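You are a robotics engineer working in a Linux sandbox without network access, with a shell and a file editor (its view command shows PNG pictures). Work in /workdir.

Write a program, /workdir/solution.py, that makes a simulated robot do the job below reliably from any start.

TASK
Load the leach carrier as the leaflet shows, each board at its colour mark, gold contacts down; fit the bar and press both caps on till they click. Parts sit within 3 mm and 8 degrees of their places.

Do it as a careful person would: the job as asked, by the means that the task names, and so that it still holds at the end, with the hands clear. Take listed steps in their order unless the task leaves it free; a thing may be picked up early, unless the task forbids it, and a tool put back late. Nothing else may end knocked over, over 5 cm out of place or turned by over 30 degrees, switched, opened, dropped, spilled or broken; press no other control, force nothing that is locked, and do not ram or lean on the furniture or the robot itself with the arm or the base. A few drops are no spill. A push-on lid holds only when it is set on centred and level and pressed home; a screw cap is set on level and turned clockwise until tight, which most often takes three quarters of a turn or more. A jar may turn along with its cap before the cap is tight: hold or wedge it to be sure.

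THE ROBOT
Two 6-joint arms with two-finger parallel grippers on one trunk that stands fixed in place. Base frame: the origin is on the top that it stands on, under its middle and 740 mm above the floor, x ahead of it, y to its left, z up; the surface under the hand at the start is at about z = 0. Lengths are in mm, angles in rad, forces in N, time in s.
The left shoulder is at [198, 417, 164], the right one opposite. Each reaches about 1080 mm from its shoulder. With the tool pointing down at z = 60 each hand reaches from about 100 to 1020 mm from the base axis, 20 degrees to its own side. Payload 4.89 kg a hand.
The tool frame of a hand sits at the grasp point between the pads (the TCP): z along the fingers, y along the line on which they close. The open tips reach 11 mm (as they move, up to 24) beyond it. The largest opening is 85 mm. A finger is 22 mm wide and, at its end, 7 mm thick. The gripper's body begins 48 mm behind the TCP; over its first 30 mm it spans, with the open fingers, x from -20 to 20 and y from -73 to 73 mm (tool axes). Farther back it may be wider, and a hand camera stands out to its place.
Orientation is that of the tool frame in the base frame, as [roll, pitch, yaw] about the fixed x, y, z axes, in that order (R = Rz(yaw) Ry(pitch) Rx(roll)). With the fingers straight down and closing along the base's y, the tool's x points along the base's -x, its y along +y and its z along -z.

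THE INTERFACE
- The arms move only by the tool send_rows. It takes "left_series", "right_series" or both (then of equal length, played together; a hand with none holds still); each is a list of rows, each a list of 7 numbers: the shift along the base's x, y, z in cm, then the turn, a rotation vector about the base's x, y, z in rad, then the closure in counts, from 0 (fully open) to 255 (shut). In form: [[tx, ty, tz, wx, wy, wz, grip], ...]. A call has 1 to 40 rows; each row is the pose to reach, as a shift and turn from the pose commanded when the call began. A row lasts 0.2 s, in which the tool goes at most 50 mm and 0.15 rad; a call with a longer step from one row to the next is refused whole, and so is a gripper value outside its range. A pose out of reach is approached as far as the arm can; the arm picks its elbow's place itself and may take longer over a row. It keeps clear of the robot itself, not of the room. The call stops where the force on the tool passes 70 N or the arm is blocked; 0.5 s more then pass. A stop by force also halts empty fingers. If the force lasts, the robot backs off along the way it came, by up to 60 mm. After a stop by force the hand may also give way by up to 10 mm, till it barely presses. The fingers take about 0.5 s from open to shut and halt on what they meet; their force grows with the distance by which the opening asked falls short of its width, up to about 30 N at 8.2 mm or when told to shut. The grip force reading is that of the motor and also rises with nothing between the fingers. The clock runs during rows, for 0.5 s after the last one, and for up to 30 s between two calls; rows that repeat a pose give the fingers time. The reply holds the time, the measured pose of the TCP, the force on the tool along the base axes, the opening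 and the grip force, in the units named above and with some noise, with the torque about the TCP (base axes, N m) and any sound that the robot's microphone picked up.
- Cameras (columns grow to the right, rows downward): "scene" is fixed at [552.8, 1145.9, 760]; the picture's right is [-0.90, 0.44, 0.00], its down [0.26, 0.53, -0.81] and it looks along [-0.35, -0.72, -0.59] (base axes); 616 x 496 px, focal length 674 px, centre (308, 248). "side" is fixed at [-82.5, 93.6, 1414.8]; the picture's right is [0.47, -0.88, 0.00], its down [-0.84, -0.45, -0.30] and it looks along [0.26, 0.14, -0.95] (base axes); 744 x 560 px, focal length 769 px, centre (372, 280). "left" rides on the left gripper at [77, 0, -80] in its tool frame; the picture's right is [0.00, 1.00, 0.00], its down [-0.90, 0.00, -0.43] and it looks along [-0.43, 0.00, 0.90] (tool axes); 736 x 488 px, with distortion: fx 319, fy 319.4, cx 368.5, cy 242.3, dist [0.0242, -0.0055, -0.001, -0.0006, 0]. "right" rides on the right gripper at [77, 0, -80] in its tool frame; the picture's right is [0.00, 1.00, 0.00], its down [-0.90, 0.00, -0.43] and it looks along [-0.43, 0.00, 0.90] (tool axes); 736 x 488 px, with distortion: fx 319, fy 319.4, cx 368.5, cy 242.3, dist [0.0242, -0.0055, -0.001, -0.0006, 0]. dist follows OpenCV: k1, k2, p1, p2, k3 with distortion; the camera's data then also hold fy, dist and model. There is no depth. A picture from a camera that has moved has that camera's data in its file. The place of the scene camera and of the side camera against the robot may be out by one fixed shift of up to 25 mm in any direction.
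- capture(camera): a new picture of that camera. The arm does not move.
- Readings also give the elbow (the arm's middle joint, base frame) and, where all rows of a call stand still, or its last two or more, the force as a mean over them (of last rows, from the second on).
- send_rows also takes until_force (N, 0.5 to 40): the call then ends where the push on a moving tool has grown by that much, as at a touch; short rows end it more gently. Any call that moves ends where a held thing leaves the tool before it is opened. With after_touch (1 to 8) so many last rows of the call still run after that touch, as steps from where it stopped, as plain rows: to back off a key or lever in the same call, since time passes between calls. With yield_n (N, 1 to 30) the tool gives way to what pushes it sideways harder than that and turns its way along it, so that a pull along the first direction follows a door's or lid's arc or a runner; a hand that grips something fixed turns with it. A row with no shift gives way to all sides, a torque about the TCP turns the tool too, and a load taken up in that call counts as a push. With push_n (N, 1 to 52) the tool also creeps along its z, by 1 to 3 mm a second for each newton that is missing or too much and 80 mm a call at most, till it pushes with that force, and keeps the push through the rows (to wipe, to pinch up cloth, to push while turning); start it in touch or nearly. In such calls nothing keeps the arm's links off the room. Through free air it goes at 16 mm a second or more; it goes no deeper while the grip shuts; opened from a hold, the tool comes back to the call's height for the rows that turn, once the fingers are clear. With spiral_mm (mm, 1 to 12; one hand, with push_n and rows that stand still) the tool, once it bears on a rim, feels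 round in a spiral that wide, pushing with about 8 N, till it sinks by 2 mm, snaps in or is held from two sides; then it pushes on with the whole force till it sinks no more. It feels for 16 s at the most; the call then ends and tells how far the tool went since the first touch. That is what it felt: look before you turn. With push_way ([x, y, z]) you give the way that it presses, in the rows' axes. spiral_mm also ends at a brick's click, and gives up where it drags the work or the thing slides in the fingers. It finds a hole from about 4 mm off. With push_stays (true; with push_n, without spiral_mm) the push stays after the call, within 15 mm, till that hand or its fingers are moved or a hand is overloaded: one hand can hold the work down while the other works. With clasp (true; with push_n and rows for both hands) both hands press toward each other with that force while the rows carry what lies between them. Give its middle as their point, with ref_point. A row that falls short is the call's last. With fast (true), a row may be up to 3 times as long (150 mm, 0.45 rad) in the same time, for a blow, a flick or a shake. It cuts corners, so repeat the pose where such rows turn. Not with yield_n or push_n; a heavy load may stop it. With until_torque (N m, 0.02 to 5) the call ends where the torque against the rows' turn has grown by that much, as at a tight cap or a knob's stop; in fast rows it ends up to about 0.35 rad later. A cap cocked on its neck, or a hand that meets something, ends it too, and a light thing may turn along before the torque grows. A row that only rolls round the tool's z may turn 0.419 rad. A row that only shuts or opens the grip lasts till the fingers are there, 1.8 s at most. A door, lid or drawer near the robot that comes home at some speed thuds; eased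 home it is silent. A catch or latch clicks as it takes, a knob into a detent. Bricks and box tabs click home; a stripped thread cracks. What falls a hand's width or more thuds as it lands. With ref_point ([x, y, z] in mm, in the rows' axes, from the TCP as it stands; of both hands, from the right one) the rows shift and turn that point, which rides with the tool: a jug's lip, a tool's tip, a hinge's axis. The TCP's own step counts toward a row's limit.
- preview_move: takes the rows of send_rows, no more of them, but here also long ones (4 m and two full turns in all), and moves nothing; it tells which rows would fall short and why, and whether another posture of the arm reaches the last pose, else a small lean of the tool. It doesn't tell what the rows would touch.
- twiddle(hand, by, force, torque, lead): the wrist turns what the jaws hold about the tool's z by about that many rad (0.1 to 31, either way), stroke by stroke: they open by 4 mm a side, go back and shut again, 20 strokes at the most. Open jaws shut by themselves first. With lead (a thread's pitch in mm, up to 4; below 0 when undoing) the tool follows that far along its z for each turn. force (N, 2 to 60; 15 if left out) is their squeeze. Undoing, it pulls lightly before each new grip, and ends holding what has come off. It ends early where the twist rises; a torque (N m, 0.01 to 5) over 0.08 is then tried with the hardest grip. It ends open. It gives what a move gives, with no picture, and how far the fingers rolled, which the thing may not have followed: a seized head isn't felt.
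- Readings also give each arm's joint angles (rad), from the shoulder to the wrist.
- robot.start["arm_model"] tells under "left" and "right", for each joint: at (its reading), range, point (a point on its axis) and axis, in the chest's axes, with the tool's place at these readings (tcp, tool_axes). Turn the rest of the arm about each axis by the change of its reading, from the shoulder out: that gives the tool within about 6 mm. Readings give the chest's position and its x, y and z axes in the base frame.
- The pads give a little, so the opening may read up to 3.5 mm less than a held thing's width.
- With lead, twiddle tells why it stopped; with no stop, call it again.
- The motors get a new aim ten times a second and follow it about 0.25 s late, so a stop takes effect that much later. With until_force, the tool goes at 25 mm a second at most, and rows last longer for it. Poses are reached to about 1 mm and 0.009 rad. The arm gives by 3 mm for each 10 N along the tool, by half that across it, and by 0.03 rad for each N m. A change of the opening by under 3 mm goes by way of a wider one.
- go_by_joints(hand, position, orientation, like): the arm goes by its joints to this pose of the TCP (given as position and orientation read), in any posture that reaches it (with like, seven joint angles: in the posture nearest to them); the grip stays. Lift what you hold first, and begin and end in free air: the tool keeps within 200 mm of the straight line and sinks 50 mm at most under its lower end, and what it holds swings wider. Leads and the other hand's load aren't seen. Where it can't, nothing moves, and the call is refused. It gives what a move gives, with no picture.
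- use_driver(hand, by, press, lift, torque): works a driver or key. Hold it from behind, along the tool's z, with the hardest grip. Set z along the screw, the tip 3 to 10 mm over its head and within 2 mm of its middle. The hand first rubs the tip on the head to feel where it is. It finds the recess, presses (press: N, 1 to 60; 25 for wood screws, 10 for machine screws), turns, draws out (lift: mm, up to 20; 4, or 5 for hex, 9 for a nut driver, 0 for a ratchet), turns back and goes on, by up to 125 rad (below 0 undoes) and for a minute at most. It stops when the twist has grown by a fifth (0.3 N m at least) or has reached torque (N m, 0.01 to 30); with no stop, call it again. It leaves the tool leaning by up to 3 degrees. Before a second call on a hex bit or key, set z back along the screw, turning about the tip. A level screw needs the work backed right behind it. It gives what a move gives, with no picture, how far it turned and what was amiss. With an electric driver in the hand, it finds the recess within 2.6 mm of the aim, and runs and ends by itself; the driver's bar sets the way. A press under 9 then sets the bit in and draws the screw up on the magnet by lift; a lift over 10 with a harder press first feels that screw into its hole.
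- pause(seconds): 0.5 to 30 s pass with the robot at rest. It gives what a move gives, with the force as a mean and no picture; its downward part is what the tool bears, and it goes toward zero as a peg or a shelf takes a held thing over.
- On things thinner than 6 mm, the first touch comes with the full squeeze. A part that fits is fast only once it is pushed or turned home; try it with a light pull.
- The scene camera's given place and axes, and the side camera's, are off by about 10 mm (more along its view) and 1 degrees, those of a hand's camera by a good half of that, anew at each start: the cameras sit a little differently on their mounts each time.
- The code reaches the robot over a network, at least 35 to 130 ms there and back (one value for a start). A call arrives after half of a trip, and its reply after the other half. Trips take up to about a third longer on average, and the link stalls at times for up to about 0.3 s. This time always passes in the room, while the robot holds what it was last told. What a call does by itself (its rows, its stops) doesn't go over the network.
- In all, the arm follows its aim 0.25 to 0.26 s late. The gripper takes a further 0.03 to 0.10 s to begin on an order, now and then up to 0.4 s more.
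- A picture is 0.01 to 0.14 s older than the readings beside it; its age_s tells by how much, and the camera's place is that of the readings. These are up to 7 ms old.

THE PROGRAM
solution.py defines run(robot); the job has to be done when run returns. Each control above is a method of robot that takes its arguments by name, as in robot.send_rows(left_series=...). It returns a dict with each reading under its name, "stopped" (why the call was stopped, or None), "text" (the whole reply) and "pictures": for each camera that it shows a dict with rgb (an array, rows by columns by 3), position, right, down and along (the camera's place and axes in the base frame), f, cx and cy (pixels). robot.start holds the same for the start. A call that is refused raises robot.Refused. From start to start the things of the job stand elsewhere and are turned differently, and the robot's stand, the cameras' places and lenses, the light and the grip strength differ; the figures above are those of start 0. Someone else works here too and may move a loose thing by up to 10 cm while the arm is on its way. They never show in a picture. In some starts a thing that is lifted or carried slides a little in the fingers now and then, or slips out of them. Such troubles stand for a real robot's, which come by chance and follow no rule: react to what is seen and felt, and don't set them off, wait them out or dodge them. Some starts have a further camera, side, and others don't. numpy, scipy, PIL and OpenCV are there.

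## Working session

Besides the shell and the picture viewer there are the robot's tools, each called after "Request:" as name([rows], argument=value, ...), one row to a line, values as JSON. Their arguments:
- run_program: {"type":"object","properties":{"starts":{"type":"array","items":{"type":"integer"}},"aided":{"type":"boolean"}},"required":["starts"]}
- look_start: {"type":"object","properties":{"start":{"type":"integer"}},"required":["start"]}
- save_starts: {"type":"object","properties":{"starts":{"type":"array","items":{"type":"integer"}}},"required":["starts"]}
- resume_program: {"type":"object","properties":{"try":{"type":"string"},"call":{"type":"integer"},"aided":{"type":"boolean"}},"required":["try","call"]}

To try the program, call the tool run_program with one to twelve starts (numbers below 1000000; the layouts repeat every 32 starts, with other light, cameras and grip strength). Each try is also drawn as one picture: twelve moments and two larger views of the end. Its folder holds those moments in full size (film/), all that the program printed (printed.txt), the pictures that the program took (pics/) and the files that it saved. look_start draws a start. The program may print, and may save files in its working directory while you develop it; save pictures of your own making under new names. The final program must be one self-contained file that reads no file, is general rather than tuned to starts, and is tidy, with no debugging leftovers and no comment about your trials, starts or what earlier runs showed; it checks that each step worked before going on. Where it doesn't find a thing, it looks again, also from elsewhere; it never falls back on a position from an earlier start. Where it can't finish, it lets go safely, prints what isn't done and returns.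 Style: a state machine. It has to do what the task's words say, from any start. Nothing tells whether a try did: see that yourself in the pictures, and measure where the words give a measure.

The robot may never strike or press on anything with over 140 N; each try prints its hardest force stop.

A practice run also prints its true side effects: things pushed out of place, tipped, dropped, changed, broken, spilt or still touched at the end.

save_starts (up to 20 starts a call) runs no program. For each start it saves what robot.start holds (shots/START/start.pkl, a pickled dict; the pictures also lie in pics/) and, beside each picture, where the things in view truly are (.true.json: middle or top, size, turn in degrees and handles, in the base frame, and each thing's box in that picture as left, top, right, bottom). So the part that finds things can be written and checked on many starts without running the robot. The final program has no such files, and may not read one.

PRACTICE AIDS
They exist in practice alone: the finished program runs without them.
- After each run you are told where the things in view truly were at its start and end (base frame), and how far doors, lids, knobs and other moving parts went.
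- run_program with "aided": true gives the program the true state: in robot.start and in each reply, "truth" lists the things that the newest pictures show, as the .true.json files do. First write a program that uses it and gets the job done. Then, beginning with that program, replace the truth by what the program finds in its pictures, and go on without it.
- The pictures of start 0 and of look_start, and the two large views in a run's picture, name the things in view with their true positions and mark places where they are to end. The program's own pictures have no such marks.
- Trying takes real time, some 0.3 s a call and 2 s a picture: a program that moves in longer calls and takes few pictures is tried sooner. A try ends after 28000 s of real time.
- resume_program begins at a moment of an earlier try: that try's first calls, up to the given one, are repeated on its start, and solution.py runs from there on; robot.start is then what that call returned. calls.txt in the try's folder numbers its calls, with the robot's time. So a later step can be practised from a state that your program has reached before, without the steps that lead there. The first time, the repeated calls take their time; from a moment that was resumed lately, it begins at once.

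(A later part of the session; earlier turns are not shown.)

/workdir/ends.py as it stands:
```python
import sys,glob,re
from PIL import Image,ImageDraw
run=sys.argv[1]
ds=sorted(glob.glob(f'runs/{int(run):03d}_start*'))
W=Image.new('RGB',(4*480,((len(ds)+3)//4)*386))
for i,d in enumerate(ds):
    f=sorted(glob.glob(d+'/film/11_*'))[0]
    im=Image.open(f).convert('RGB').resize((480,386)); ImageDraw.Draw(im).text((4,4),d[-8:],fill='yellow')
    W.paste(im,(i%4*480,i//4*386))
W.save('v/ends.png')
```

View /workdir/v/ends.png

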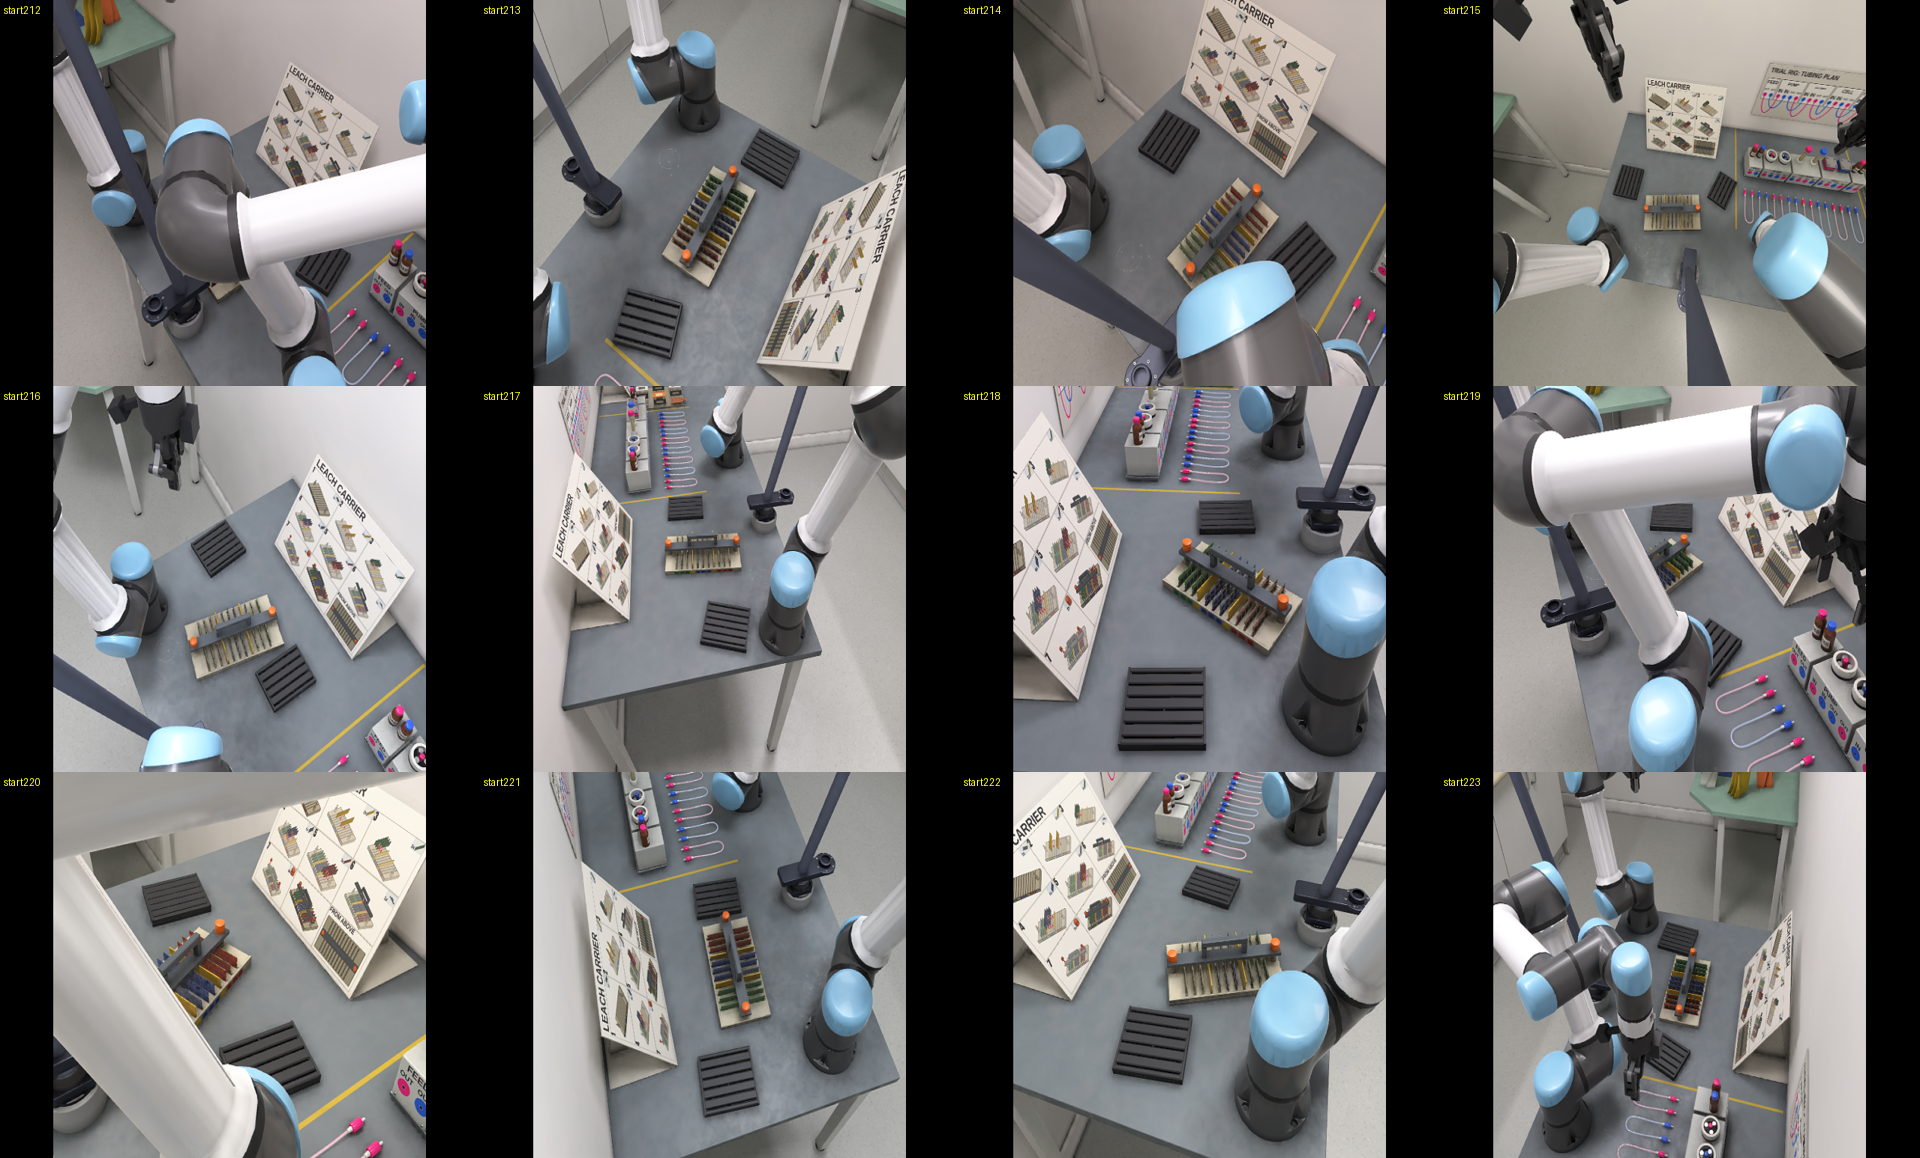

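```bash
cd /workdir; cat > chk.py <<'E'
import numpy as np,sys
# order of the reply: carrier x y yaw; G G G Y B*6 Y R R R; bar
for line in sys.stdin:
    if not line.strip(): continue
    name,rest=line.split(':'); n=np.array(rest.split(),float)
    c,yaw,p=n[:2],np.radians(n[2]),n[3:].reshape(-1,2)
    cols='GGGYBBBBBBYRRRb'
    places={'G':[(-100,0),(-80,0),(-60,0)],'R':[(100,0),(80,0),(60,0)],'Y':[(-40,0),(40,0)],'B':[(u,v) for u in(-20,0,20) for v in(-35.8,35.8)],'b':[(0,0)]}
    R=np.array([[np.cos(yaw),np.sin(yaw)],[-np.sin(yaw),np.cos(yaw)]])
    used=set();err=[]
    for k,q in zip(cols,p):
        uv=R@(q-c);pl=min(places[k],key=lambda a:np.linalg.norm(uv-a));used.add((k,pl));err.append(uv-pl)
    err=np.array(err);d=np.linalg.norm(err,axis=1)
    print(name,'distinct',len(used),'worst %.1f'%d.max(),cols[d.argmax()],err[d.argmax()].round(1))
E
python3 chk.py <<'E'
212: 174 120 -91 177 200 176 180 177 220 174 160 139 141 209 98 137 121 211 120 138 101 210 139 174 80 172 60 172 40 171 20 174 120
213: 291 137 -88 288 217 288 197 288 237 290 177 255 114 326 158 255 134 328 119 255 156 327 138 292 98 293 77 294 58 295 37 291 137
214: 267 64 -3 207 66 187 68 167 69 308 63 269 100 290 100 285 27 249 101 246 30 265 28 228 67 346 61 326 61 367 60 268 64
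215: 227 108 -81 214 186 218 167 211 207 234 68 263 113 259 133 189 122 266 94 195 82 191 102 220 147 236 48 239 29 244 9 228 108
216: 270 195 168 328 182 347 178 368 174 231 203 263 160 242 165 257 234 282 155 297 227 278 231 309 186 213 208 192 213 172 215 270 195
217: 274 97 173 333 89 353 86 373 84 313 93 259 136 278 133 298 131 250 64 269 60 289 58 234 101 195 107 214 104 174 109 274 97
218: 232 186 146 299 142 281 152 314 130 267 164 236 227 195 167 252 217 212 156 268 205 228 145 198 209 182 220 165 231 149 243 231 187
219: 236 138 -157 292 162 310 169 328 177 199 121 233 96 251 104 222 171 269 112 241 178 204 163 273 152 162 107 181 115 144 99 235 138
220: 244 102 24 171 68 189 78 153 61 208 85 277 77 211 127 248 143 230 134 259 69 240 59 280 118 300 125 316 134 336 142 245 101
221: 271 169 -93 275 249 273 229 276 269 273 209 306 167 307 187 305 147 236 192 233 151 235 171 268 130 267 109 267 89 266 69 272 169
222: 219 183 23 163 159 145 151 127 143 256 198 251 156 185 208 223 224 204 216 233 149 213 140 180 167 274 207 292 215 310 222 219 182
223: 334 121 -90 333 200 334 181 334 221 335 81 298 121 298 141 371 122 370 100 298 101 370 141 334 162 335 61 336 41 335 21 334 120
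E
cat runs/0[3-5]*/printed.txt | grep -E '^[A-Z_]+: |^Not done' | sort | uniq -c | sort -rn | head -50; grep -lE 'CAP: a part slipped' runs/*/printed.txt runs/*/log.txt
```

```text
212 distinct 15 worst 1.6 G [-0.   1.6]
213 distinct 15 worst 2.0 B [ 1.7 -1. ]
214 distinct 15 worst 1.7 B [1.1 1.4]
215 distinct 15 worst 1.4 R [0.4 1.3]
216 distinct 15 worst 1.8 R [-1.5 -0.9]
217 distinct 15 worst 1.6 B [0.5 1.5]
218 distinct 15 worst 1.9 Y [-1.3 -1.3]
219 distinct 15 worst 1.9 B [-0.8  1.7]
220 distinct 15 worst 2.2 B [-1.1 -1.9]
221 distinct 15 worst 1.3 Y [-0.9 -1. ]
222 distinct 15 worst 2.7 B [-2.3 -1.4]
223 distinct 15 worst 2.0 R [0. 2.]
    318 PICK_BOARD: a part slipped out of the fingers
     40 PASS_STRAY: the hands cannot meet
     39 RIGHT_STRAY: the fingers missed a part
     34 LIFT_STRAY: no hand reaches a part
     29 LIFT_STRAY: the fingers met something beside a fallen board
     22 PINCH_STRAY: the fingers met something on their way to a part
     21 FIND_STRAY: a blue board is nowhere to be seen
     19 PICK_BOARD: the fingers met something on their way to a part
     18 FIND_STRAY: the left arm fell short
     18 CHECK_BAR: the bar is not on its posts
     15 INSERT_BOARD: a part slipped out of the fingers
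     12 PICK_CAP: the fingers met something on their way to a part
     12 CALIBRATE: the carrier's colour marks cannot be read
     11 PICK_CAP: no hand reaches a part
     11 HAND_OVER: the hands cannot meet
     11 FIT_BAR: a part slipped out of the fingers
     10 RIGHT_STRAY: the fingers met something on their way to a part
      7 LIFT_STRAY: a part slipped out of the fingers
      7 DRAG_STRAY: no hand reaches a part
      6 PICK_BAR: the bar is not where it was
      6 PICK_BAR: a part slipped out of the fingers
      6 FIT_CAP: no hand reaches a part
      6 DRAG_STRAY: the rows must be a list of 1 to 40 entries
      5 PINCH_STRAY: the fingers missed a part
      5 PICK_CAP: the fingers missed a part
      5 Not done: 5 blue board(s), 3 red board(s), the bar, 2 cap(s)
      4 Not done: the bar, 2 cap(s)
      4 Not done: 2 blue board(s), 3 red board(s), the bar, 2 cap(s)
      3 PINCH_STRAY: the right arm was stopped: stopped in row 3 (right hand): the force on the tool passed its limit at 70 N (the readings are from after the stop); the commanded pose is now the measured one
      3 PICK_BOARD: the left arm fell short
      3 Not done: the bar, a cap, a cap
      3 Not done: 3 red board(s), the bar, 2 cap(s)
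      3 INSERT_BOARD: something is in the way of a board
      3 FIT_BAR: a part does not go over its pin
      3 FIND_STRAY: the right arm fell short
      3 FIND_STRAY: row 1 steps farther than a row can; nothing moved
      3 CALIBRATE: the left camera could not be calibrated
      2 RESEAT_BOARD: the fingers met something on their way to a part
      2 PICK_BAR: the fingers missed a part
      2 PICK_BAR: the fingers met something on their way to a part
      2 PASS_STRAY: the fingers missed a part
      2 PASS_STRAY: the fingers met something on their way to a part
      2 Not done: 6 blue board(s), 3 red board(s), the bar, 2 cap(s)
      2 Not done: 2 yellow board(s), 3 green board(s), 6 blue board(s), 3 red board(s), the bar, a cap, a cap
      2 Not done: 2 green board(s), 6 blue board(s), 3 red board(s), the bar, 2 cap(s)
      2 LIFT_STRAY: the fingers missed a part
      2 CHECK_BOARD: a board is not in its slot
      1 WITHDRAW: the left arm fell short
      1 RIGHT_STRAY: the left arm was stopped: stopped in row 1 (left hand): the force on the tool passed its limit at 70 N (the readings are from after the stop); the commanded pose is now the measured one
      1 RESEAT_BOARD: the fingers missed a part
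runs/049_start206/printed.txt
```

Request:
run_program(starts=[224,225,226,227,228,229,230,231,232,233,234,235])

```text
start 224: the program ran to its end; ended at 933 s after 610 calls; force stops 0; side effects: none; picture: runs/058_start224/film.png
truly, at the start (base frame, mm): leach carrier middle [199.0, 185.0, 29.0], turned -162.0 degrees; green desktop board middle [285.0, 467.0, 23.0], turned 1.0 degrees; green desktop board middle [286.0, 379.0, 23.0], turned 1.0 degrees; green desktop board middle [311.0, 7.0, 23.0], turned 1.0 degrees; yellow divider middle [285.0, 401.0, 23.0], turned 1.0 degrees; blue laptop board middle [249.0, 445.0, 23.0], turned 1.0 degrees; blue laptop board middle [321.0, 446.0, 23.0], turned 1.0 degrees; blue laptop board middle [275.0, 28.0, 23.0], turned 1.0 degrees; blue laptop board middle [347.0, 30.0, 23.0], turned 1.0 degrees; blue laptop board middle [277.0, -60.0, 23.0], turned 1.0 degrees; blue laptop board middle [349.0, -58.0, 23.0], turned 1.0 degrees; yellow divider middle [312.0, -15.0, 23.0], turned 1.0 degrees; red desktop board middle [285.0, 489.0, 23.0], turned 1.0 degrees; red desktop board middle [285.0, 423.0, 23.0], turned 1.0 degrees; red desktop board middle [312.0, -37.0, 23.0], turned 1.0 degrees; grey clamp bar middle [398.0, 241.0, 24.0], turned -88.0 degrees
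truly, at the end (base frame, mm): leach carrier middle [199.0, 185.0, 29.0], turned -162.0 degrees; green desktop board middle [294.0, 217.0, 23.0], turned -72.0 degrees; green desktop board middle [256.0, 205.0, 23.0], turned -72.0 degrees; green desktop board middle [275.0, 210.0, 23.0], turned -72.0 degrees; yellow divider middle [239.0, 197.0, 23.0], turned 108.0 degrees; blue laptop board middle [207.0, 226.0, 23.0], turned -72.0 degrees; blue laptop board middle [192.0, 145.0, 23.0], turned -72.0 degrees; blue laptop board middle [229.0, 157.0, 23.0], turned -72.0 degrees; blue laptop board middle [210.0, 152.0, 23.0], turned -72.0 degrees; blue laptop board middle [169.0, 214.0, 23.0], turned -72.0 degrees; blue laptop board middle [188.0, 219.0, 23.0], turned -72.0 degrees; yellow divider middle [161.0, 173.0, 23.0], turned -72.0 degrees; red desktop board middle [123.0, 160.0, 23.0], turned -72.0 degrees; red desktop board middle [142.0, 168.0, 23.0], turned -72.0 degrees; red desktop board middle [104.0, 155.0, 23.0], turned -72.0 degrees; grey clamp bar middle [199.0, 185.0, 63.0], turned 18.0 degrees
PICK_BOARD: a part slipped out of the fingers
PICK_BOARD: a part slipped out of the fingers
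The carrier is loaded and closed.

start 225: the program ran to its end; ended at 713 s after 538 calls; force stops 0; side effects: none; picture: runs/058_start225/film.png
truly, at the start (base frame, mm): leach carrier middle [328.0, 133.0, 29.0], turned -89.0 degrees; green desktop board middle [331.0, 401.0, 23.0], turned 1.0 degrees; green desktop board middle [333.0, 313.0, 23.0], turned 1.0 degrees; green desktop board middle [283.0, -88.0, 23.0], turned -11.0 degrees; yellow divider middle [332.0, 335.0, 23.0], turned 1.0 degrees; blue laptop board middle [295.0, 378.0, 23.0], turned 1.0 degrees; blue laptop board middle [367.0, 380.0, 23.0], turned 1.0 degrees; blue laptop board middle [252.0, -60.0, 23.0], turned -11.0 degrees; blue laptop board middle [323.0, -73.0, 23.0], turned -11.0 degrees; blue laptop board middle [236.0, -147.0, 23.0], turned -11.0 degrees; blue laptop board middle [306.0, -160.0, 23.0], turned -11.0 degrees; yellow divider middle [279.0, -110.0, 23.0], turned -11.0 degrees; red desktop board middle [330.0, 423.0, 23.0], turned 1.0 degrees; red desktop board middle [332.0, 357.0, 23.0], turned 1.0 degrees; red desktop board middle [275.0, -132.0, 23.0], turned -11.0 degrees; grey clamp bar middle [460.0, 123.0, 24.0], turned -84.0 degrees
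truly, at the end (base frame, mm): leach carrier middle [327.0, 134.0, 29.0], turned -89.0 degrees; green desktop board middle [327.0, 214.0, 23.0], turned 1.0 degrees; green desktop board middle [326.0, 194.0, 23.0], turned 1.0 degrees; green desktop board middle [326.0, 233.0, 23.0], turned 1.0 degrees; yellow divider middle [326.0, 173.0, 23.0], turned 1.0 degrees; blue laptop board middle [364.0, 134.0, 23.0], turned 1.0 degrees; blue laptop board middle [362.0, 154.0, 23.0], turned 1.0 degrees; blue laptop board middle [363.0, 114.0, 23.0], turned 0.0 degrees; blue laptop board middle [292.0, 154.0, 23.0], turned 1.0 degrees; blue laptop board middle [291.0, 113.0, 23.0], turned 1.0 degrees; blue laptop board middle [291.0, 133.0, 23.0], turned 1.0 degrees; yellow divider middle [328.0, 93.0, 23.0], turned 1.0 degrees; red desktop board middle [328.0, 73.0, 23.0], turned 1.0 degrees; red desktop board middle [328.0, 53.0, 23.0], turned 1.0 degrees; red desktop board middle [329.0, 33.0, 23.0], turned 1.0 degrees; grey clamp bar middle [327.0, 134.0, 63.0], turned -89.0 degrees
PICK_CAP: the fingers missed a part
The carrier is loaded and closed.

start 226: the program ran to its end; ended at 1138 s after 771 calls; force stops 0; side effects: none; picture: runs/058_start226/film.png
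truly, at the start (base frame, mm): leach carrier middle [317.0, 129.0, 29.0], turned -90.0 degrees; green desktop board middle [315.0, 415.0, 23.0], turned 3.0 degrees; green desktop board middle [319.0, 327.0, 23.0], turned 3.0 degrees; green desktop board middle [420.0, -94.0, 23.0], turned 14.0 degrees; yellow divider middle [318.0, 349.0, 23.0], turned 3.0 degrees; blue laptop board middle [280.0, 391.0, 23.0], turned 3.0 degrees; blue laptop board middle [352.0, 395.0, 23.0], turned 3.0 degrees; blue laptop board middle [380.0, -81.0, 23.0], turned 14.0 degrees; blue laptop board middle [450.0, -64.0, 23.0], turned 14.0 degrees; blue laptop board middle [401.0, -166.0, 23.0], turned 14.0 degrees; blue laptop board middle [471.0, -149.0, 23.0], turned 14.0 degrees; yellow divider middle [426.0, -115.0, 23.0], turned 14.0 degrees; red desktop board middle [313.0, 437.0, 23.0], turned 3.0 degrees; red desktop board middle [317.0, 371.0, 23.0], turned 3.0 degrees; red desktop board middle [431.0, -136.0, 23.0], turned 14.0 degrees; grey clamp bar middle [469.0, 143.0, 24.0], turned -77.0 degrees
truly, at the end (base frame, mm): leach carrier middle [317.0, 128.0, 29.0], turned -90.0 degrees; green desktop board middle [317.0, 209.0, 23.0], turned 0.0 degrees; green desktop board middle [317.0, 188.0, 23.0], turned 0.0 degrees; green desktop board middle [318.0, 228.0, 23.0], turned 0.0 degrees; yellow divider middle [318.0, 168.0, 23.0], turned 0.0 degrees; blue laptop board middle [281.0, 148.0, 23.0], turned 0.0 degrees; blue laptop board middle [353.0, 148.0, 23.0], turned 0.0 degrees; blue laptop board middle [281.0, 109.0, 23.0], turned 0.0 degrees; blue laptop board middle [353.0, 109.0, 23.0], turned 0.0 degrees; blue laptop board middle [281.0, 128.0, 23.0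], turned 0.0 degrees; blue laptop board middle [353.0, 129.0, 23.0], turned 0.0 degrees; yellow divider middle [317.0, 88.0, 23.0], turned 0.0 degrees; red desktop board middle [318.0, 69.0, 23.0], turned 0.0 degrees; red desktop board middle [318.0, 48.0, 23.0], turned 0.0 degrees; red desktop board middle [318.0, 28.0, 23.0], turned 0.0 degrees; grey clamp bar middle [317.0, 128.0, 63.0], turned -90.0 degrees
PICK_BOARD: a part slipped out of the fingers
PICK_BOARD: a part slipped out of the fingers
INSERT_BOARD: a part slipped out of the fingers
LIFT_STRAY: a part slipped out of the fingers
CHECK_BAR: the bar is not on its posts
The carrier is loaded and closed.

start 227: the program ran to its end; ended at 813 s after 582 calls; force stops 0; side effects: none; picture: runs/058_start227/film.png
truly, at the start (base frame, mm): leach carrier middle [320.0, 120.0, 29.0], turned -80.0 degrees; green desktop board middle [301.0, 421.0, 23.0], turned 0.0 degrees; green desktop board middle [301.0, 333.0, 23.0], turned 0.0 degrees; green desktop board middle [334.0, -86.0, 23.0], turned 2.0 degrees; yellow divider middle [301.0, 355.0, 23.0], turned 0.0 degrees; blue laptop board middle [265.0, 399.0, 23.0], turned 0.0 degrees; blue laptop board middle [337.0, 399.0, 23.0], turned 0.0 degrees; blue laptop board middle [297.0, -65.0, 23.0], turned 2.0 degrees; blue laptop board middle [369.0, -63.0, 23.0], turned 2.0 degrees; blue laptop board middle [299.0, -153.0, 23.0], turned 2.0 degrees; blue laptop board middle [371.0, -151.0, 23.0], turned 2.0 degrees; yellow divider middle [334.0, -108.0, 23.0], turned 2.0 degrees; red desktop board middle [301.0, 443.0, 23.0], turned 0.0 degrees; red desktop board middle [301.0, 377.0, 23.0], turned 0.0 degrees; red desktop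 board middle [335.0, -130.0, 23.0], turned 2.0 degrees; grey clamp bar middle [496.0, 86.0, 24.0], turned -92.0 degrees
truly, at the end (base frame, mm): leach carrier middle [319.0, 120.0, 29.0], turned -79.0 degrees; green desktop board middle [304.0, 199.0, 23.0], turned 11.0 degrees; green desktop board middle [308.0, 179.0, 23.0], turned 11.0 degrees; green desktop board middle [302.0, 218.0, 23.0], turned 10.0 degrees; yellow divider middle [327.0, 81.0, 23.0], turned -169.0 degrees; blue laptop board middle [281.0, 133.0, 23.0], turned 11.0 degrees; blue laptop board middle [351.0, 146.0, 23.0], turned 11.0 degrees; blue laptop board middle [354.0, 127.0, 23.0], turned 11.0 degrees; blue laptop board middle [358.0, 107.0, 23.0], turned 11.0 degrees; blue laptop board middle [285.0, 114.0, 23.0], turned 11.0 degrees; blue laptop board middle [287.0, 93.0, 23.0], turned 11.0 degrees; yellow divider middle [312.0, 159.0, 23.0], turned 11.0 degrees; red desktop board middle [330.0, 61.0, 23.0], turned 11.0 degrees; red desktop board middle [334.0, 41.0, 23.0], turned 11.0 degrees; red desktop board middle [338.0, 22.0, 23.0], turned 11.0 degrees; grey clamp bar middle [319.0, 121.0, 63.0], turned -79.0 degrees
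The carrier is loaded and closed.

start 228: the program ran to its end; ended at 852 s after 545 calls; force stops 0; side effects: none; picture: runs/058_start228/film.png
truly, at the start (base frame, mm): leach carrier middle [340.0, 139.0, 29.0], turned 88.0 degrees; green desktop board middle [385.0, 424.0, 23.0], turned -5.0 degrees; green desktop board middle [377.0, 337.0, 23.0], turned -5.0 degrees; green desktop board middle [344.0, -96.0, 23.0], turned 2.0 degrees; yellow divider middle [379.0, 359.0, 23.0], turned -5.0 degrees; blue laptop board middle [347.0, 405.0, 23.0], turned -5.0 degrees; blue laptop board middle [419.0, 399.0, 23.0], turned -5.0 degrees; blue laptop board middle [308.0, -75.0, 23.0], turned 2.0 degrees; blue laptop board middle [380.0, -73.0, 23.0], turned 2.0 degrees; blue laptop board middle [310.0, -163.0, 23.0], turned 2.0 degrees; blue laptop board middle [382.0, -161.0, 23.0], turned 2.0 degrees; yellow divider middle [345.0, -118.0, 23.0], turned 2.0 degrees; red desktop board middle [386.0, 446.0, 23.0], turned -5.0 degrees; red desktop board middle [381.0, 381.0, 23.0], turned -5.0 degrees; red desktop board middle [345.0, -140.0, 23.0], turned 2.0 degrees; grey clamp bar middle [471.0, 136.0, 24.0], turned -93.0 degrees
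truly, at the end (base frame, mm): leach carrier middle [342.0, 139.0, 29.0], turned 88.0 degrees; green desktop board middle [338.0, 59.0, 23.0], turned 178.0 degrees; green desktop board middle [339.0, 79.0, 23.0], turned 178.0 degrees; green desktop board middle [337.0, 39.0, 23.0], turned 178.0 degrees; yellow divider middle [344.0, 179.0, 23.0], turned -2.0 degrees; blue laptop board middle [379.0, 158.0, 23.0], turned 178.0 degrees; blue laptop board middle [304.0, 121.0, 23.0], turned 178.0 degrees; blue laptop board middle [307.0, 160.0, 23.0], turned 178.0 degrees; blue laptop board middle [378.0, 137.0, 23.0], turned 178.0 degrees; blue laptop board middle [305.0, 140.0, 23.0], turned 178.0 degrees; blue laptop board middle [377.0, 117.0, 23.0], turned 178.0 degrees; yellow divider middle [339.0, 99.0, 23.0], turned 178.0 degrees; red desktop board middle [345.0, 219.0, 23.0], turned 178.0 degrees; red desktop board middle [344.0, 199.0, 23.0], turned 178.0 degrees; red desktop board middle [345.0, 239.0, 23.0], turned 178.0 degrees; grey clamp bar middle [341.0, 138.0, 63.0], turned -92.0 degrees
The carrier is loaded and closed.

start 229: the program ran to its end; ended at 872 s after 627 calls; force stops 0; side effects: none; picture: runs/058_start229/film.png
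truly, at the start (base frame, mm): leach carrier middle [193.0, 133.0, 29.0], turned -176.0 degrees; green desktop board middle [389.0, 363.0, 23.0], turned -25.0 degrees; green desktop board middle [352.0, 284.0, 23.0], turned -25.0 degrees; green desktop board middle [355.0, -33.0, 23.0], turned -5.0 degrees; yellow divider middle [361.0, 304.0, 23.0], turned -25.0 degrees; blue laptop board middle [347.0, 359.0, 23.0], turned -25.0 degrees; blue laptop board middle [412.0, 328.0, 23.0], turned -25.0 degrees; blue laptop board middle [321.0, -8.0, 23.0], turned -5.0 degrees; blue laptop board middle [393.0, -14.0, 23.0], turned -5.0 degrees; blue laptop board middle [314.0, -96.0, 23.0], turned -5.0 degrees; blue laptop board middle [386.0, -102.0, 23.0], turned -5.0 degrees; yellow divider middle [353.0, -55.0, 23.0], turned -5.0 degrees; red desktop board middle [398.0, 383.0, 23.0], turned -25.0 degrees; red desktop board middle [370.0, 323.0, 23.0], turned -25.0 degrees; red desktop board middle [352.0, -77.0, 23.0], turned -5.0 degrees; grey clamp bar middle [492.0, 59.0, 24.0], turned 82.0 degrees
truly, at the end (base frame, mm): leach carrier middle [193.0, 132.0, 29.0], turned -176.0 degrees; green desktop board middle [254.0, 136.0, 23.0], turned -86.0 degrees; green desktop board middle [273.0, 139.0, 23.0], turned -86.0 degrees; green desktop board middle [293.0, 140.0, 23.0], turned -86.0 degrees; yellow divider middle [233.0, 134.0, 23.0], turned 94.0 degrees; blue laptop board middle [176.0, 94.0, 23.0], turned -86.0 degrees; blue laptop board middle [196.0, 96.0, 23.0], turned -86.0 degrees; blue laptop board middle [171.0, 167.0, 23.0], turned -86.0 degrees; blue laptop board middle [216.0, 97.0, 23.0], turned -86.0 degrees; blue laptop board middle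 [211.0, 169.0, 23.0], turned -86.0 degrees; blue laptop board middle [191.0, 169.0, 23.0], turned -86.0 degrees; yellow divider middle [153.0, 130.0, 23.0], turned 94.0 degrees; red desktop board middle [115.0, 127.0, 23.0], turned -86.0 degrees; red desktop board middle [133.0, 128.0, 23.0], turned -86.0 degrees; red desktop board middle [94.0, 125.0, 23.0], turned -86.0 degrees; grey clamp bar middle [193.0, 132.0, 63.0], turned -176.0 degrees
PICK_BOARD: the fingers met something on their way to a part
PICK_BOARD: the fingers met something on their way to a part
The carrier is loaded and closed.

start 230: the program ran to its end; ended at 798 s after 544 calls; force stops 0; side effects: none; picture: runs/058_start230/film.png
truly, at the start (base frame, mm): leach carrier middle [342.0, 127.0, 29.0], turned -91.0 degrees; green desktop board middle [283.0, 428.0, 23.0], turned -13.0 degrees; green desktop board middle [264.0, 343.0, 23.0], turned -13.0 degrees; green desktop board middle [303.0, -124.0, 23.0], turned 11.0 degrees; yellow divider middle [268.0, 364.0, 23.0], turned -13.0 degrees; blue laptop board middle [243.0, 415.0, 23.0], turned -13.0 degrees; blue laptop board middle [313.0, 399.0, 23.0], turned -13.0 degrees; blue laptop board middle [263.0, -109.0, 23.0], turned 11.0 degrees; blue laptop board middle [334.0, -96.0, 23.0], turned 11.0 degrees; blue laptop board middle [280.0, -196.0, 23.0], turned 11.0 degrees; blue laptop board middle [350.0, -182.0, 23.0], turned 11.0 degrees; yellow divider middle [307.0, -146.0, 23.0], turned 11.0 degrees; red desktop board middle [288.0, 450.0, 23.0], turned -13.0 degrees; red desktop board middle [273.0, 386.0, 23.0], turned -13.0 degrees; red desktop board middle [311.0, -167.0, 23.0], turned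 11.0 degrees; grey clamp bar middle [491.0, 317.0, 24.0], turned -92.0 degrees
truly, at the end (base frame, mm): leach carrier middle [341.0, 129.0, 29.0], turned -91.0 degrees; green desktop board middle [343.0, 207.0, 23.0], turned -1.0 degrees; green desktop board middle [343.0, 188.0, 23.0], turned -1.0 degrees; green desktop board middle [343.0, 229.0, 23.0], turned -1.0 degrees; yellow divider middle [341.0, 168.0, 23.0], turned 179.0 degrees; blue laptop board middle [306.0, 129.0, 23.0], turned -1.0 degrees; blue laptop board middle [307.0, 150.0, 23.0], turned -1.0 degrees; blue laptop board middle [378.0, 148.0, 23.0], turned -1.0 degrees; blue laptop board middle [377.0, 108.0, 23.0], turned -1.0 degrees; blue laptop board middle [306.0, 109.0, 23.0], turned -1.0 degrees; blue laptop board middle [378.0, 128.0, 23.0], turned -1.0 degrees; yellow divider middle [340.0, 88.0, 23.0], turned -1.0 degrees; red desktop board middle [340.0, 29.0, 23.0], turned -1.0 degrees; red desktop board middle [340.0, 49.0, 23.0], turned -1.0 degrees; red desktop board middle [340.0, 69.0, 23.0], turned -1.0 degrees; grey clamp bar middle [341.0, 129.0, 63.0], turned 89.0 degrees
The carrier is loaded and closed.

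start 231: the program ran to its end; ended at 893 s after 624 calls; force stops 0; side effects: none; picture: runs/058_start231/film.png
truly, at the start (base frame, mm): leach carrier middle [252.0, 116.0, 29.0], turned -64.0 degrees; green desktop board middle [363.0, 439.0, 23.0], turned 4.0 degrees; green desktop board middle [369.0, 352.0, 23.0], turned 4.0 degrees; green desktop board middle [357.0, -125.0, 23.0], turned 20.0 degrees; yellow divider middle [368.0, 374.0, 23.0], turned 4.0 degrees; blue laptop board middle [329.0, 415.0, 23.0], turned 4.0 degrees; blue laptop board middle [401.0, 420.0, 23.0], turned 4.0 degrees; blue laptop board middle [316.0, -116.0, 23.0], turned 20.0 degrees; blue laptop board middle [383.0, -92.0, 23.0], turned 20.0 degrees; blue laptop board middle [345.0, -199.0, 23.0], turned 20.0 degrees; blue laptop board middle [413.0, -175.0, 23.0], turned 20.0 degrees; yellow divider middle [364.0, -145.0, 23.0], turned 20.0 degrees; red desktop board middle [362.0, 461.0, 23.0], turned 4.0 degrees; red desktop board middle [366.0, 396.0, 23.0], turned 4.0 degrees; red desktop board middle [372.0, -166.0, 23.0], turned 20.0 degrees; grey clamp bar middle [437.0, 167.0, 24.0], turned -86.0 degrees
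truly, at the end (base frame, mm): leach carrier middle [252.0, 116.0, 29.0], turned -64.0 degrees; green desktop board middle [215.0, 188.0, 23.0], turned 26.0 degrees; green desktop board middle [224.0, 170.0, 23.0], turned 26.0 degrees; green desktop board middle [208.0, 206.0, 23.0], turned 27.0 degrees; yellow divider middle [235.0, 152.0, 23.0], turned 26.0 degrees; blue laptop board middle [283.0, 133.0, 23.0], turned 26.0 degrees; blue laptop board middle [275.0, 150.0, 23.0], turned 26.0 degrees; blue laptop board middle [219.0, 100.0, 23.0], turned 26.0 degrees; blue laptop board middle [293.0, 114.0, 23.0], turned 27.0 degrees; blue laptop board middle [229.0, 83.0, 23.0], turned 26.0 degrees; blue laptop board middle [210.0, 118.0, 23.0], turned 26.0 degrees; yellow divider middle [269.0, 81.0, 23.0], turned 26.0 degrees; red desktop board middle [278.0, 64.0, 23.0], turned 26.0 degrees; red desktop board middle [287.0, 44.0, 23.0], turned 26.0 degrees; red desktop board middle [296.0, 27.0, 23.0], turned 27.0 degrees; grey clamp bar middle [252.0, 117.0, 63.0], turned -64.0 degrees
INSERT_BOARD: a part slipped out of the fingers
The carrier is loaded and closed.

start 232: the program ran to its end; ended at 863 s after 586 calls; force stops 0; side effects: none; picture: runs/058_start232/film.png
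truly, at the start (base frame, mm): leach carrier middle [251.0, 147.0, 29.0], turned 153.0 degrees; green desktop board middle [250.0, 423.0, 23.0], turned -11.0 degrees; green desktop board middle [233.0, 337.0, 23.0], turned -11.0 degrees; green desktop board middle [235.0, -87.0, 23.0], turned -22.0 degrees; yellow divider middle [237.0, 359.0, 23.0], turned -11.0 degrees; blue laptop board middle [210.0, 409.0, 23.0], turned -11.0 degrees; blue laptop board middle [281.0, 395.0, 23.0], turned -11.0 degrees; blue laptop board middle [209.0, -53.0, 23.0], turned -22.0 degrees; blue laptop board middle [276.0, -80.0, 23.0], turned -22.0 degrees; blue laptop board middle [176.0, -134.0, 23.0], turned -22.0 degrees; blue laptop board middle [243.0, -162.0, 23.0], turned -22.0 degrees; yellow divider middle [226.0, -107.0, 23.0], turned -22.0 degrees; red desktop board middle [254.0, 445.0, 23.0], turned -11.0 degrees; red desktop board middle [241.0, 380.0, 23.0], turned -11.0 degrees; red desktop board middle [218.0, -128.0, 23.0], turned -22.0 degrees; grey clamp bar middle [483.0, 68.0, 24.0], turned -87.0 degrees
truly, at the end (base frame, mm): leach carrier middle [252.0, 146.0, 29.0], turned 153.0 degrees; green desktop board middle [306.0, 120.0, 23.0], turned -117.0 degrees; green desktop board middle [323.0, 110.0, 23.0], turned -117.0 degrees; green desktop board middle [341.0, 101.0, 23.0], turned -117.0 degrees; yellow divider middle [216.0, 165.0, 23.0], turned 63.0 degrees; blue laptop board middle [218.0, 124.0, 23.0], turned -117.0 degrees; blue laptop board middle [250.0, 187.0, 23.0], turned -117.0 degrees; blue laptop board middle [236.0, 114.0, 23.0], turned -117.0 degrees; blue laptop board middle [268.0, 178.0, 23.0], turned -117.0 degrees; blue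 laptop board middle [253.0, 106.0, 23.0], turned -117.0 degrees; blue laptop board middle [286.0, 169.0, 23.0], turned -117.0 degrees; yellow divider middle [288.0, 128.0, 23.0], turned 63.0 degrees; red desktop board middle [198.0, 175.0, 23.0], turned -117.0 degrees; red desktop board middle [180.0, 183.0, 23.0], turned -117.0 degrees; red desktop board middle [163.0, 193.0, 23.0], turned -117.0 degrees; grey clamp bar middle [252.0, 146.0, 63.0], turned -27.0 degrees
INSERT_BOARD: a part slipped out of the fingers
The carrier is loaded and closed.

start 233: the program ran to its end; ended at 789 s after 535 calls; force stops 0; side effects: none; picture: runs/058_start233/film.png
truly, at the start (base frame, mm): leach carrier middle [276.0, 138.0, 29.0], turned 22.0 degrees; green desktop board middle [305.0, 445.0, 23.0], turned -2.0 degrees; green desktop board middle [302.0, 357.0, 23.0], turned -2.0 degrees; green desktop board middle [267.0, -45.0, 23.0], turned 1.0 degrees; yellow divider middle [303.0, 379.0, 23.0], turned -2.0 degrees; blue laptop board middle [268.0, 424.0, 23.0], turned -2.0 degrees; blue laptop board middle [340.0, 422.0, 23.0], turned -2.0 degrees; blue laptop board middle [230.0, -23.0, 23.0], turned 1.0 degrees; blue laptop board middle [302.0, -22.0, 23.0], turned 1.0 degrees; blue laptop board middle [232.0, -111.0, 23.0], turned 1.0 degrees; blue laptop board middle [304.0, -110.0, 23.0], turned 1.0 degrees; yellow divider middle [267.0, -67.0, 23.0], turned 1.0 degrees; red desktop board middle [306.0, 467.0, 23.0], turned -2.0 degrees; red desktop board middle [304.0, 401.0, 23.0], turned -2.0 degrees; red desktop board middle [267.0, -89.0, 23.0], turned 1.0 degrees; grey clamp bar middle [493.0, 100.0, 24.0], turned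 -95.0 degrees
truly, at the end (base frame, mm): leach carrier middle [275.0, 138.0, 29.0], turned 22.0 degrees; green desktop board middle [219.0, 116.0, 23.0], turned 112.0 degrees; green desktop board middle [200.0, 108.0, 23.0], turned 112.0 degrees; green desktop board middle [182.0, 101.0, 23.0], turned 112.0 degrees; yellow divider middle [238.0, 123.0, 23.0], turned -68.0 degrees; blue laptop board middle [269.0, 97.0, 23.0], turned 112.0 degrees; blue laptop board middle [279.0, 179.0, 23.0], turned 112.0 degrees; blue laptop board middle [308.0, 111.0, 23.0], turned 112.0 degrees; blue laptop board middle [289.0, 105.0, 23.0], turned 112.0 degrees; blue laptop board middle [261.0, 172.0, 23.0], turned 112.0 degrees; blue laptop board middle [243.0, 164.0, 23.0], turned 112.0 degrees; yellow divider middle [312.0, 153.0, 23.0], turned 112.0 degrees; red desktop board middle [329.0, 161.0, 23.0], turned 112.0 degrees; red desktop board middle [349.0, 169.0, 23.0], turned 112.0 degrees; red desktop board middle [367.0, 176.0, 23.0], turned 112.0 degrees; grey clamp bar middle [276.0, 138.0, 63.0], turned 22.0 degrees
The carrier is loaded and closed.

start 234: the program ran to its end; ended at 846 s after 573 calls; force stops 0; side effects: none; picture: runs/058_start234/film.png
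truly, at the start (base frame, mm): leach carrier middle [267.0, 119.0, 29.0], turned 133.0 degrees; green desktop board middle [314.0, 404.0, 23.0], turned -2.0 degrees; green desktop board middle [311.0, 316.0, 23.0], turned -2.0 degrees; green desktop board middle [338.0, -95.0, 23.0], turned -2.0 degrees; yellow divider middle [312.0, 338.0, 23.0], turned -2.0 degrees; blue laptop board middle [277.0, 383.0, 23.0], turned -2.0 degrees; blue laptop board middle [349.0, 381.0, 23.0], turned -2.0 degrees; blue laptop board middle [303.0, -71.0, 23.0], turned -2.0 degrees; blue laptop board middle [375.0, -74.0, 23.0], turned -2.0 degrees; blue laptop board middle [299.0, -159.0, 23.0], turned -2.0 degrees; blue laptop board middle [371.0, -162.0, 23.0], turned -2.0 degrees; yellow divider middle [337.0, -117.0, 23.0], turned -2.0 degrees; red desktop board middle [315.0, 426.0, 23.0], turned -2.0 degrees; red desktop board middle [312.0, 360.0, 23.0], turned -2.0 degrees; red desktop board middle [336.0, -139.0, 23.0], turned -2.0 degrees; grey clamp bar middle [477.0, 152.0, 24.0], turned -85.0 degrees
truly, at the end (base frame, mm): leach carrier middle [268.0, 119.0, 29.0], turned 133.0 degrees; green desktop board middle [309.0, 76.0, 23.0], turned -137.0 degrees; green desktop board middle [323.0, 60.0, 23.0], turned -137.0 degrees; green desktop board middle [337.0, 46.0, 23.0], turned -137.0 degrees; yellow divider middle [240.0, 148.0, 23.0], turned 43.0 degrees; blue laptop board middle [308.0, 129.0, 23.0], turned -137.0 degrees; blue laptop board middle [257.0, 79.0, 23.0], turned -137.0 degrees; blue laptop board middle [243.0, 94.0, 23.0], turned -137.0 degrees; blue laptop board middle [295.0, 144.0, 23.0], turned -137.0 degrees; blue laptop board middle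 [229.0, 109.0, 23.0], turned -137.0 degrees; blue laptop board middle [281.0, 158.0, 23.0], turned -137.0 degrees; yellow divider middle [296.0, 88.0, 23.0], turned -137.0 degrees; red desktop board middle [228.0, 162.0, 23.0], turned -137.0 degrees; red desktop board middle [213.0, 177.0, 23.0], turned -137.0 degrees; red desktop board middle [201.0, 192.0, 23.0], turned -137.0 degrees; grey clamp bar middle [268.0, 118.0, 63.0], turned -47.0 degrees
The carrier is loaded and closed.

start 235: the program ran to its end; ended at 737 s after 524 calls; force stops 0; side effects: none; picture: runs/058_start235/film.png
truly, at the start (base frame, mm): leach carrier middle [227.0, 126.0, 29.0], turned -166.0 degrees; green desktop board middle [324.0, 374.0, 23.0], turned 2.0 degrees; green desktop board middle [327.0, 286.0, 23.0], turned 2.0 degrees; green desktop board middle [241.0, -100.0, 23.0], turned -24.0 degrees; yellow divider middle [326.0, 308.0, 23.0], turned 2.0 degrees; blue laptop board middle [288.0, 351.0, 23.0], turned 2.0 degrees; blue laptop board middle [360.0, 353.0, 23.0], turned 2.0 degrees; blue laptop board middle [217.0, -66.0, 23.0], turned -24.0 degrees; blue laptop board middle [283.0, -94.0, 23.0], turned -24.0 degrees; blue laptop board middle [182.0, -146.0, 23.0], turned -24.0 degrees; blue laptop board middle [248.0, -175.0, 23.0], turned -24.0 degrees; yellow divider middle [232.0, -120.0, 23.0], turned -24.0 degrees; red desktop board middle [323.0, 396.0, 23.0], turned 2.0 degrees; red desktop board middle [325.0, 330.0, 23.0], turned 2.0 degrees; red desktop board middle [224.0, -140.0, 23.0], turned -24.0 degrees; grey clamp bar middle [460.0, 96.0, 24.0], turned -89.0 degrees
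truly, at the end (base frame, mm): leach carrier middle [226.0, 125.0, 29.0], turned -166.0 degrees; green desktop board middle [285.0, 139.0, 23.0], turned -76.0 degrees; green desktop board middle [304.0, 145.0, 23.0], turned -76.0 degrees; green desktop board middle [323.0, 150.0, 23.0], turned -76.0 degrees; yellow divider middle [187.0, 116.0, 23.0], turned -76.0 degrees; blue laptop board middle [235.0, 91.0, 23.0], turned -76.0 degrees; blue laptop board middle [216.0, 85.0, 23.0], turned -76.0 degrees; blue laptop board middle [197.0, 156.0, 23.0], turned -76.0 degrees; blue laptop board middle [254.0, 96.0, 23.0], turned -76.0 degrees; blue laptop board middle [237.0, 165.0, 23.0], turned -75.0 degrees; blue laptop board middle [218.0, 161.0, 23.0], turned -76.0 degrees; yellow divider middle [265.0, 135.0, 23.0], turned -76.0 degrees; red desktop board middle [150.0, 107.0, 23.0], turned -76.0 degrees; red desktop board middle [169.0, 110.0, 23.0], turned -76.0 degrees; red desktop board middle [130.0, 100.0, 23.0], turned -76.0 degrees; grey clamp bar middle [227.0, 125.0, 63.0], turned 14.0 degrees
The carrier is loaded and closed.
```

```bash
cd /workdir; python3 chk.py <<'E'
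224: 199 185 -162 294 217 256 205 275 210 239 197 207 226 192 145 229 157 210 152 169 214 188 219 161 173 123 160 142 168 104 155 199 185
225: 327 134 -89 327 214 326 194 326 233 326 173 364 134 362 154 363 114 292 154 291 113 291 133 328 93 328 73 328 53 329 33 327 134
226: 317 128 -90 317 209 317 188 318 228 318 168 281 148 353 148 281 109 353 109 281 128 353 129 317 88 318 69 318 48 318 28 317 128
227: 319 120 -79 304 199 308 179 302 218 327 81 281 133 351 146 354 127 358 107 285 114 287 93 312 159 330 61 334 41 338 22 319 121
228: 342 139 88 338 59 339 79 337 39 344 179 379 158 304 121 307 160 378 137 305 140 377 117 339 99 345 219 344 199 345 239 341 138
229: 193 132 -176 254 136 273 139 293 140 233 134 176 94 196 96 171 167 216 97 211 169 191 169 153 130 115 127 133 128 94 125 193 132
230: 341 129 -91 343 207 343 188 343 229 341 168 306 129 307 150 378 148 377 108 306 109 378 128 340 88 340 29 340 49 340 69 341 129
231: 252 116 -64 215 188 224 170 208 206 235 152 283 133 275 150 219 100 293 114 229 83 210 118 269 81 278 64 287 44 296 27 252 117
232: 252 146 153 306 120 323 110 341 101 216 165 218 124 250 187 236 114 268 178 253 106 286 169 288 128 198 175 180 183 163 193 252 146
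233: 275 138 22 219 116 200 108 182 101 238 123 269 97 279 179 308 111 289 105 261 172 243 164 312 153 329 161 349 169 367 176 276 138
234: 268 119 133 309 76 323 60 337 46 240 148 308 129 257 79 243 94 295 144 229 109 281 158 296 88 228 162 213 177 201 192 268 118
235: 226 125 -166 285 139 304 145 323 150 187 116 235 91 216 85 197 156 254 96 237 165 218 161 265 135 150 107 169 110 130 100 227 125
E
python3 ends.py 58
```

```text
224 distinct 15 worst 2.0 Y [-1.8  0.9]
225 distinct 15 worst 1.4 G [0.  1.4]
226 distinct 15 worst 1.4 R [-1.  1.]
227 distinct 15 worst 2.1 G [0.6 2. ]
228 distinct 15 worst 1.7 B [0.7 1.5]
229 distinct 15 worst 1.9 R [-1.8 -0.5]
230 distinct 15 worst 2.1 G [2.  0.6]
231 distinct 15 worst 2.0 R [-1.9  0.6]
232 distinct 15 worst 1.8 R [ 1.3 -1.3]
233 distinct 15 worst 1.7 R [-1.3  1.1]
234 distinct 15 worst 1.9 Y [-1.8  0.7]
235 distinct 15 worst 2.1 R [-1.9 -0.9]
```

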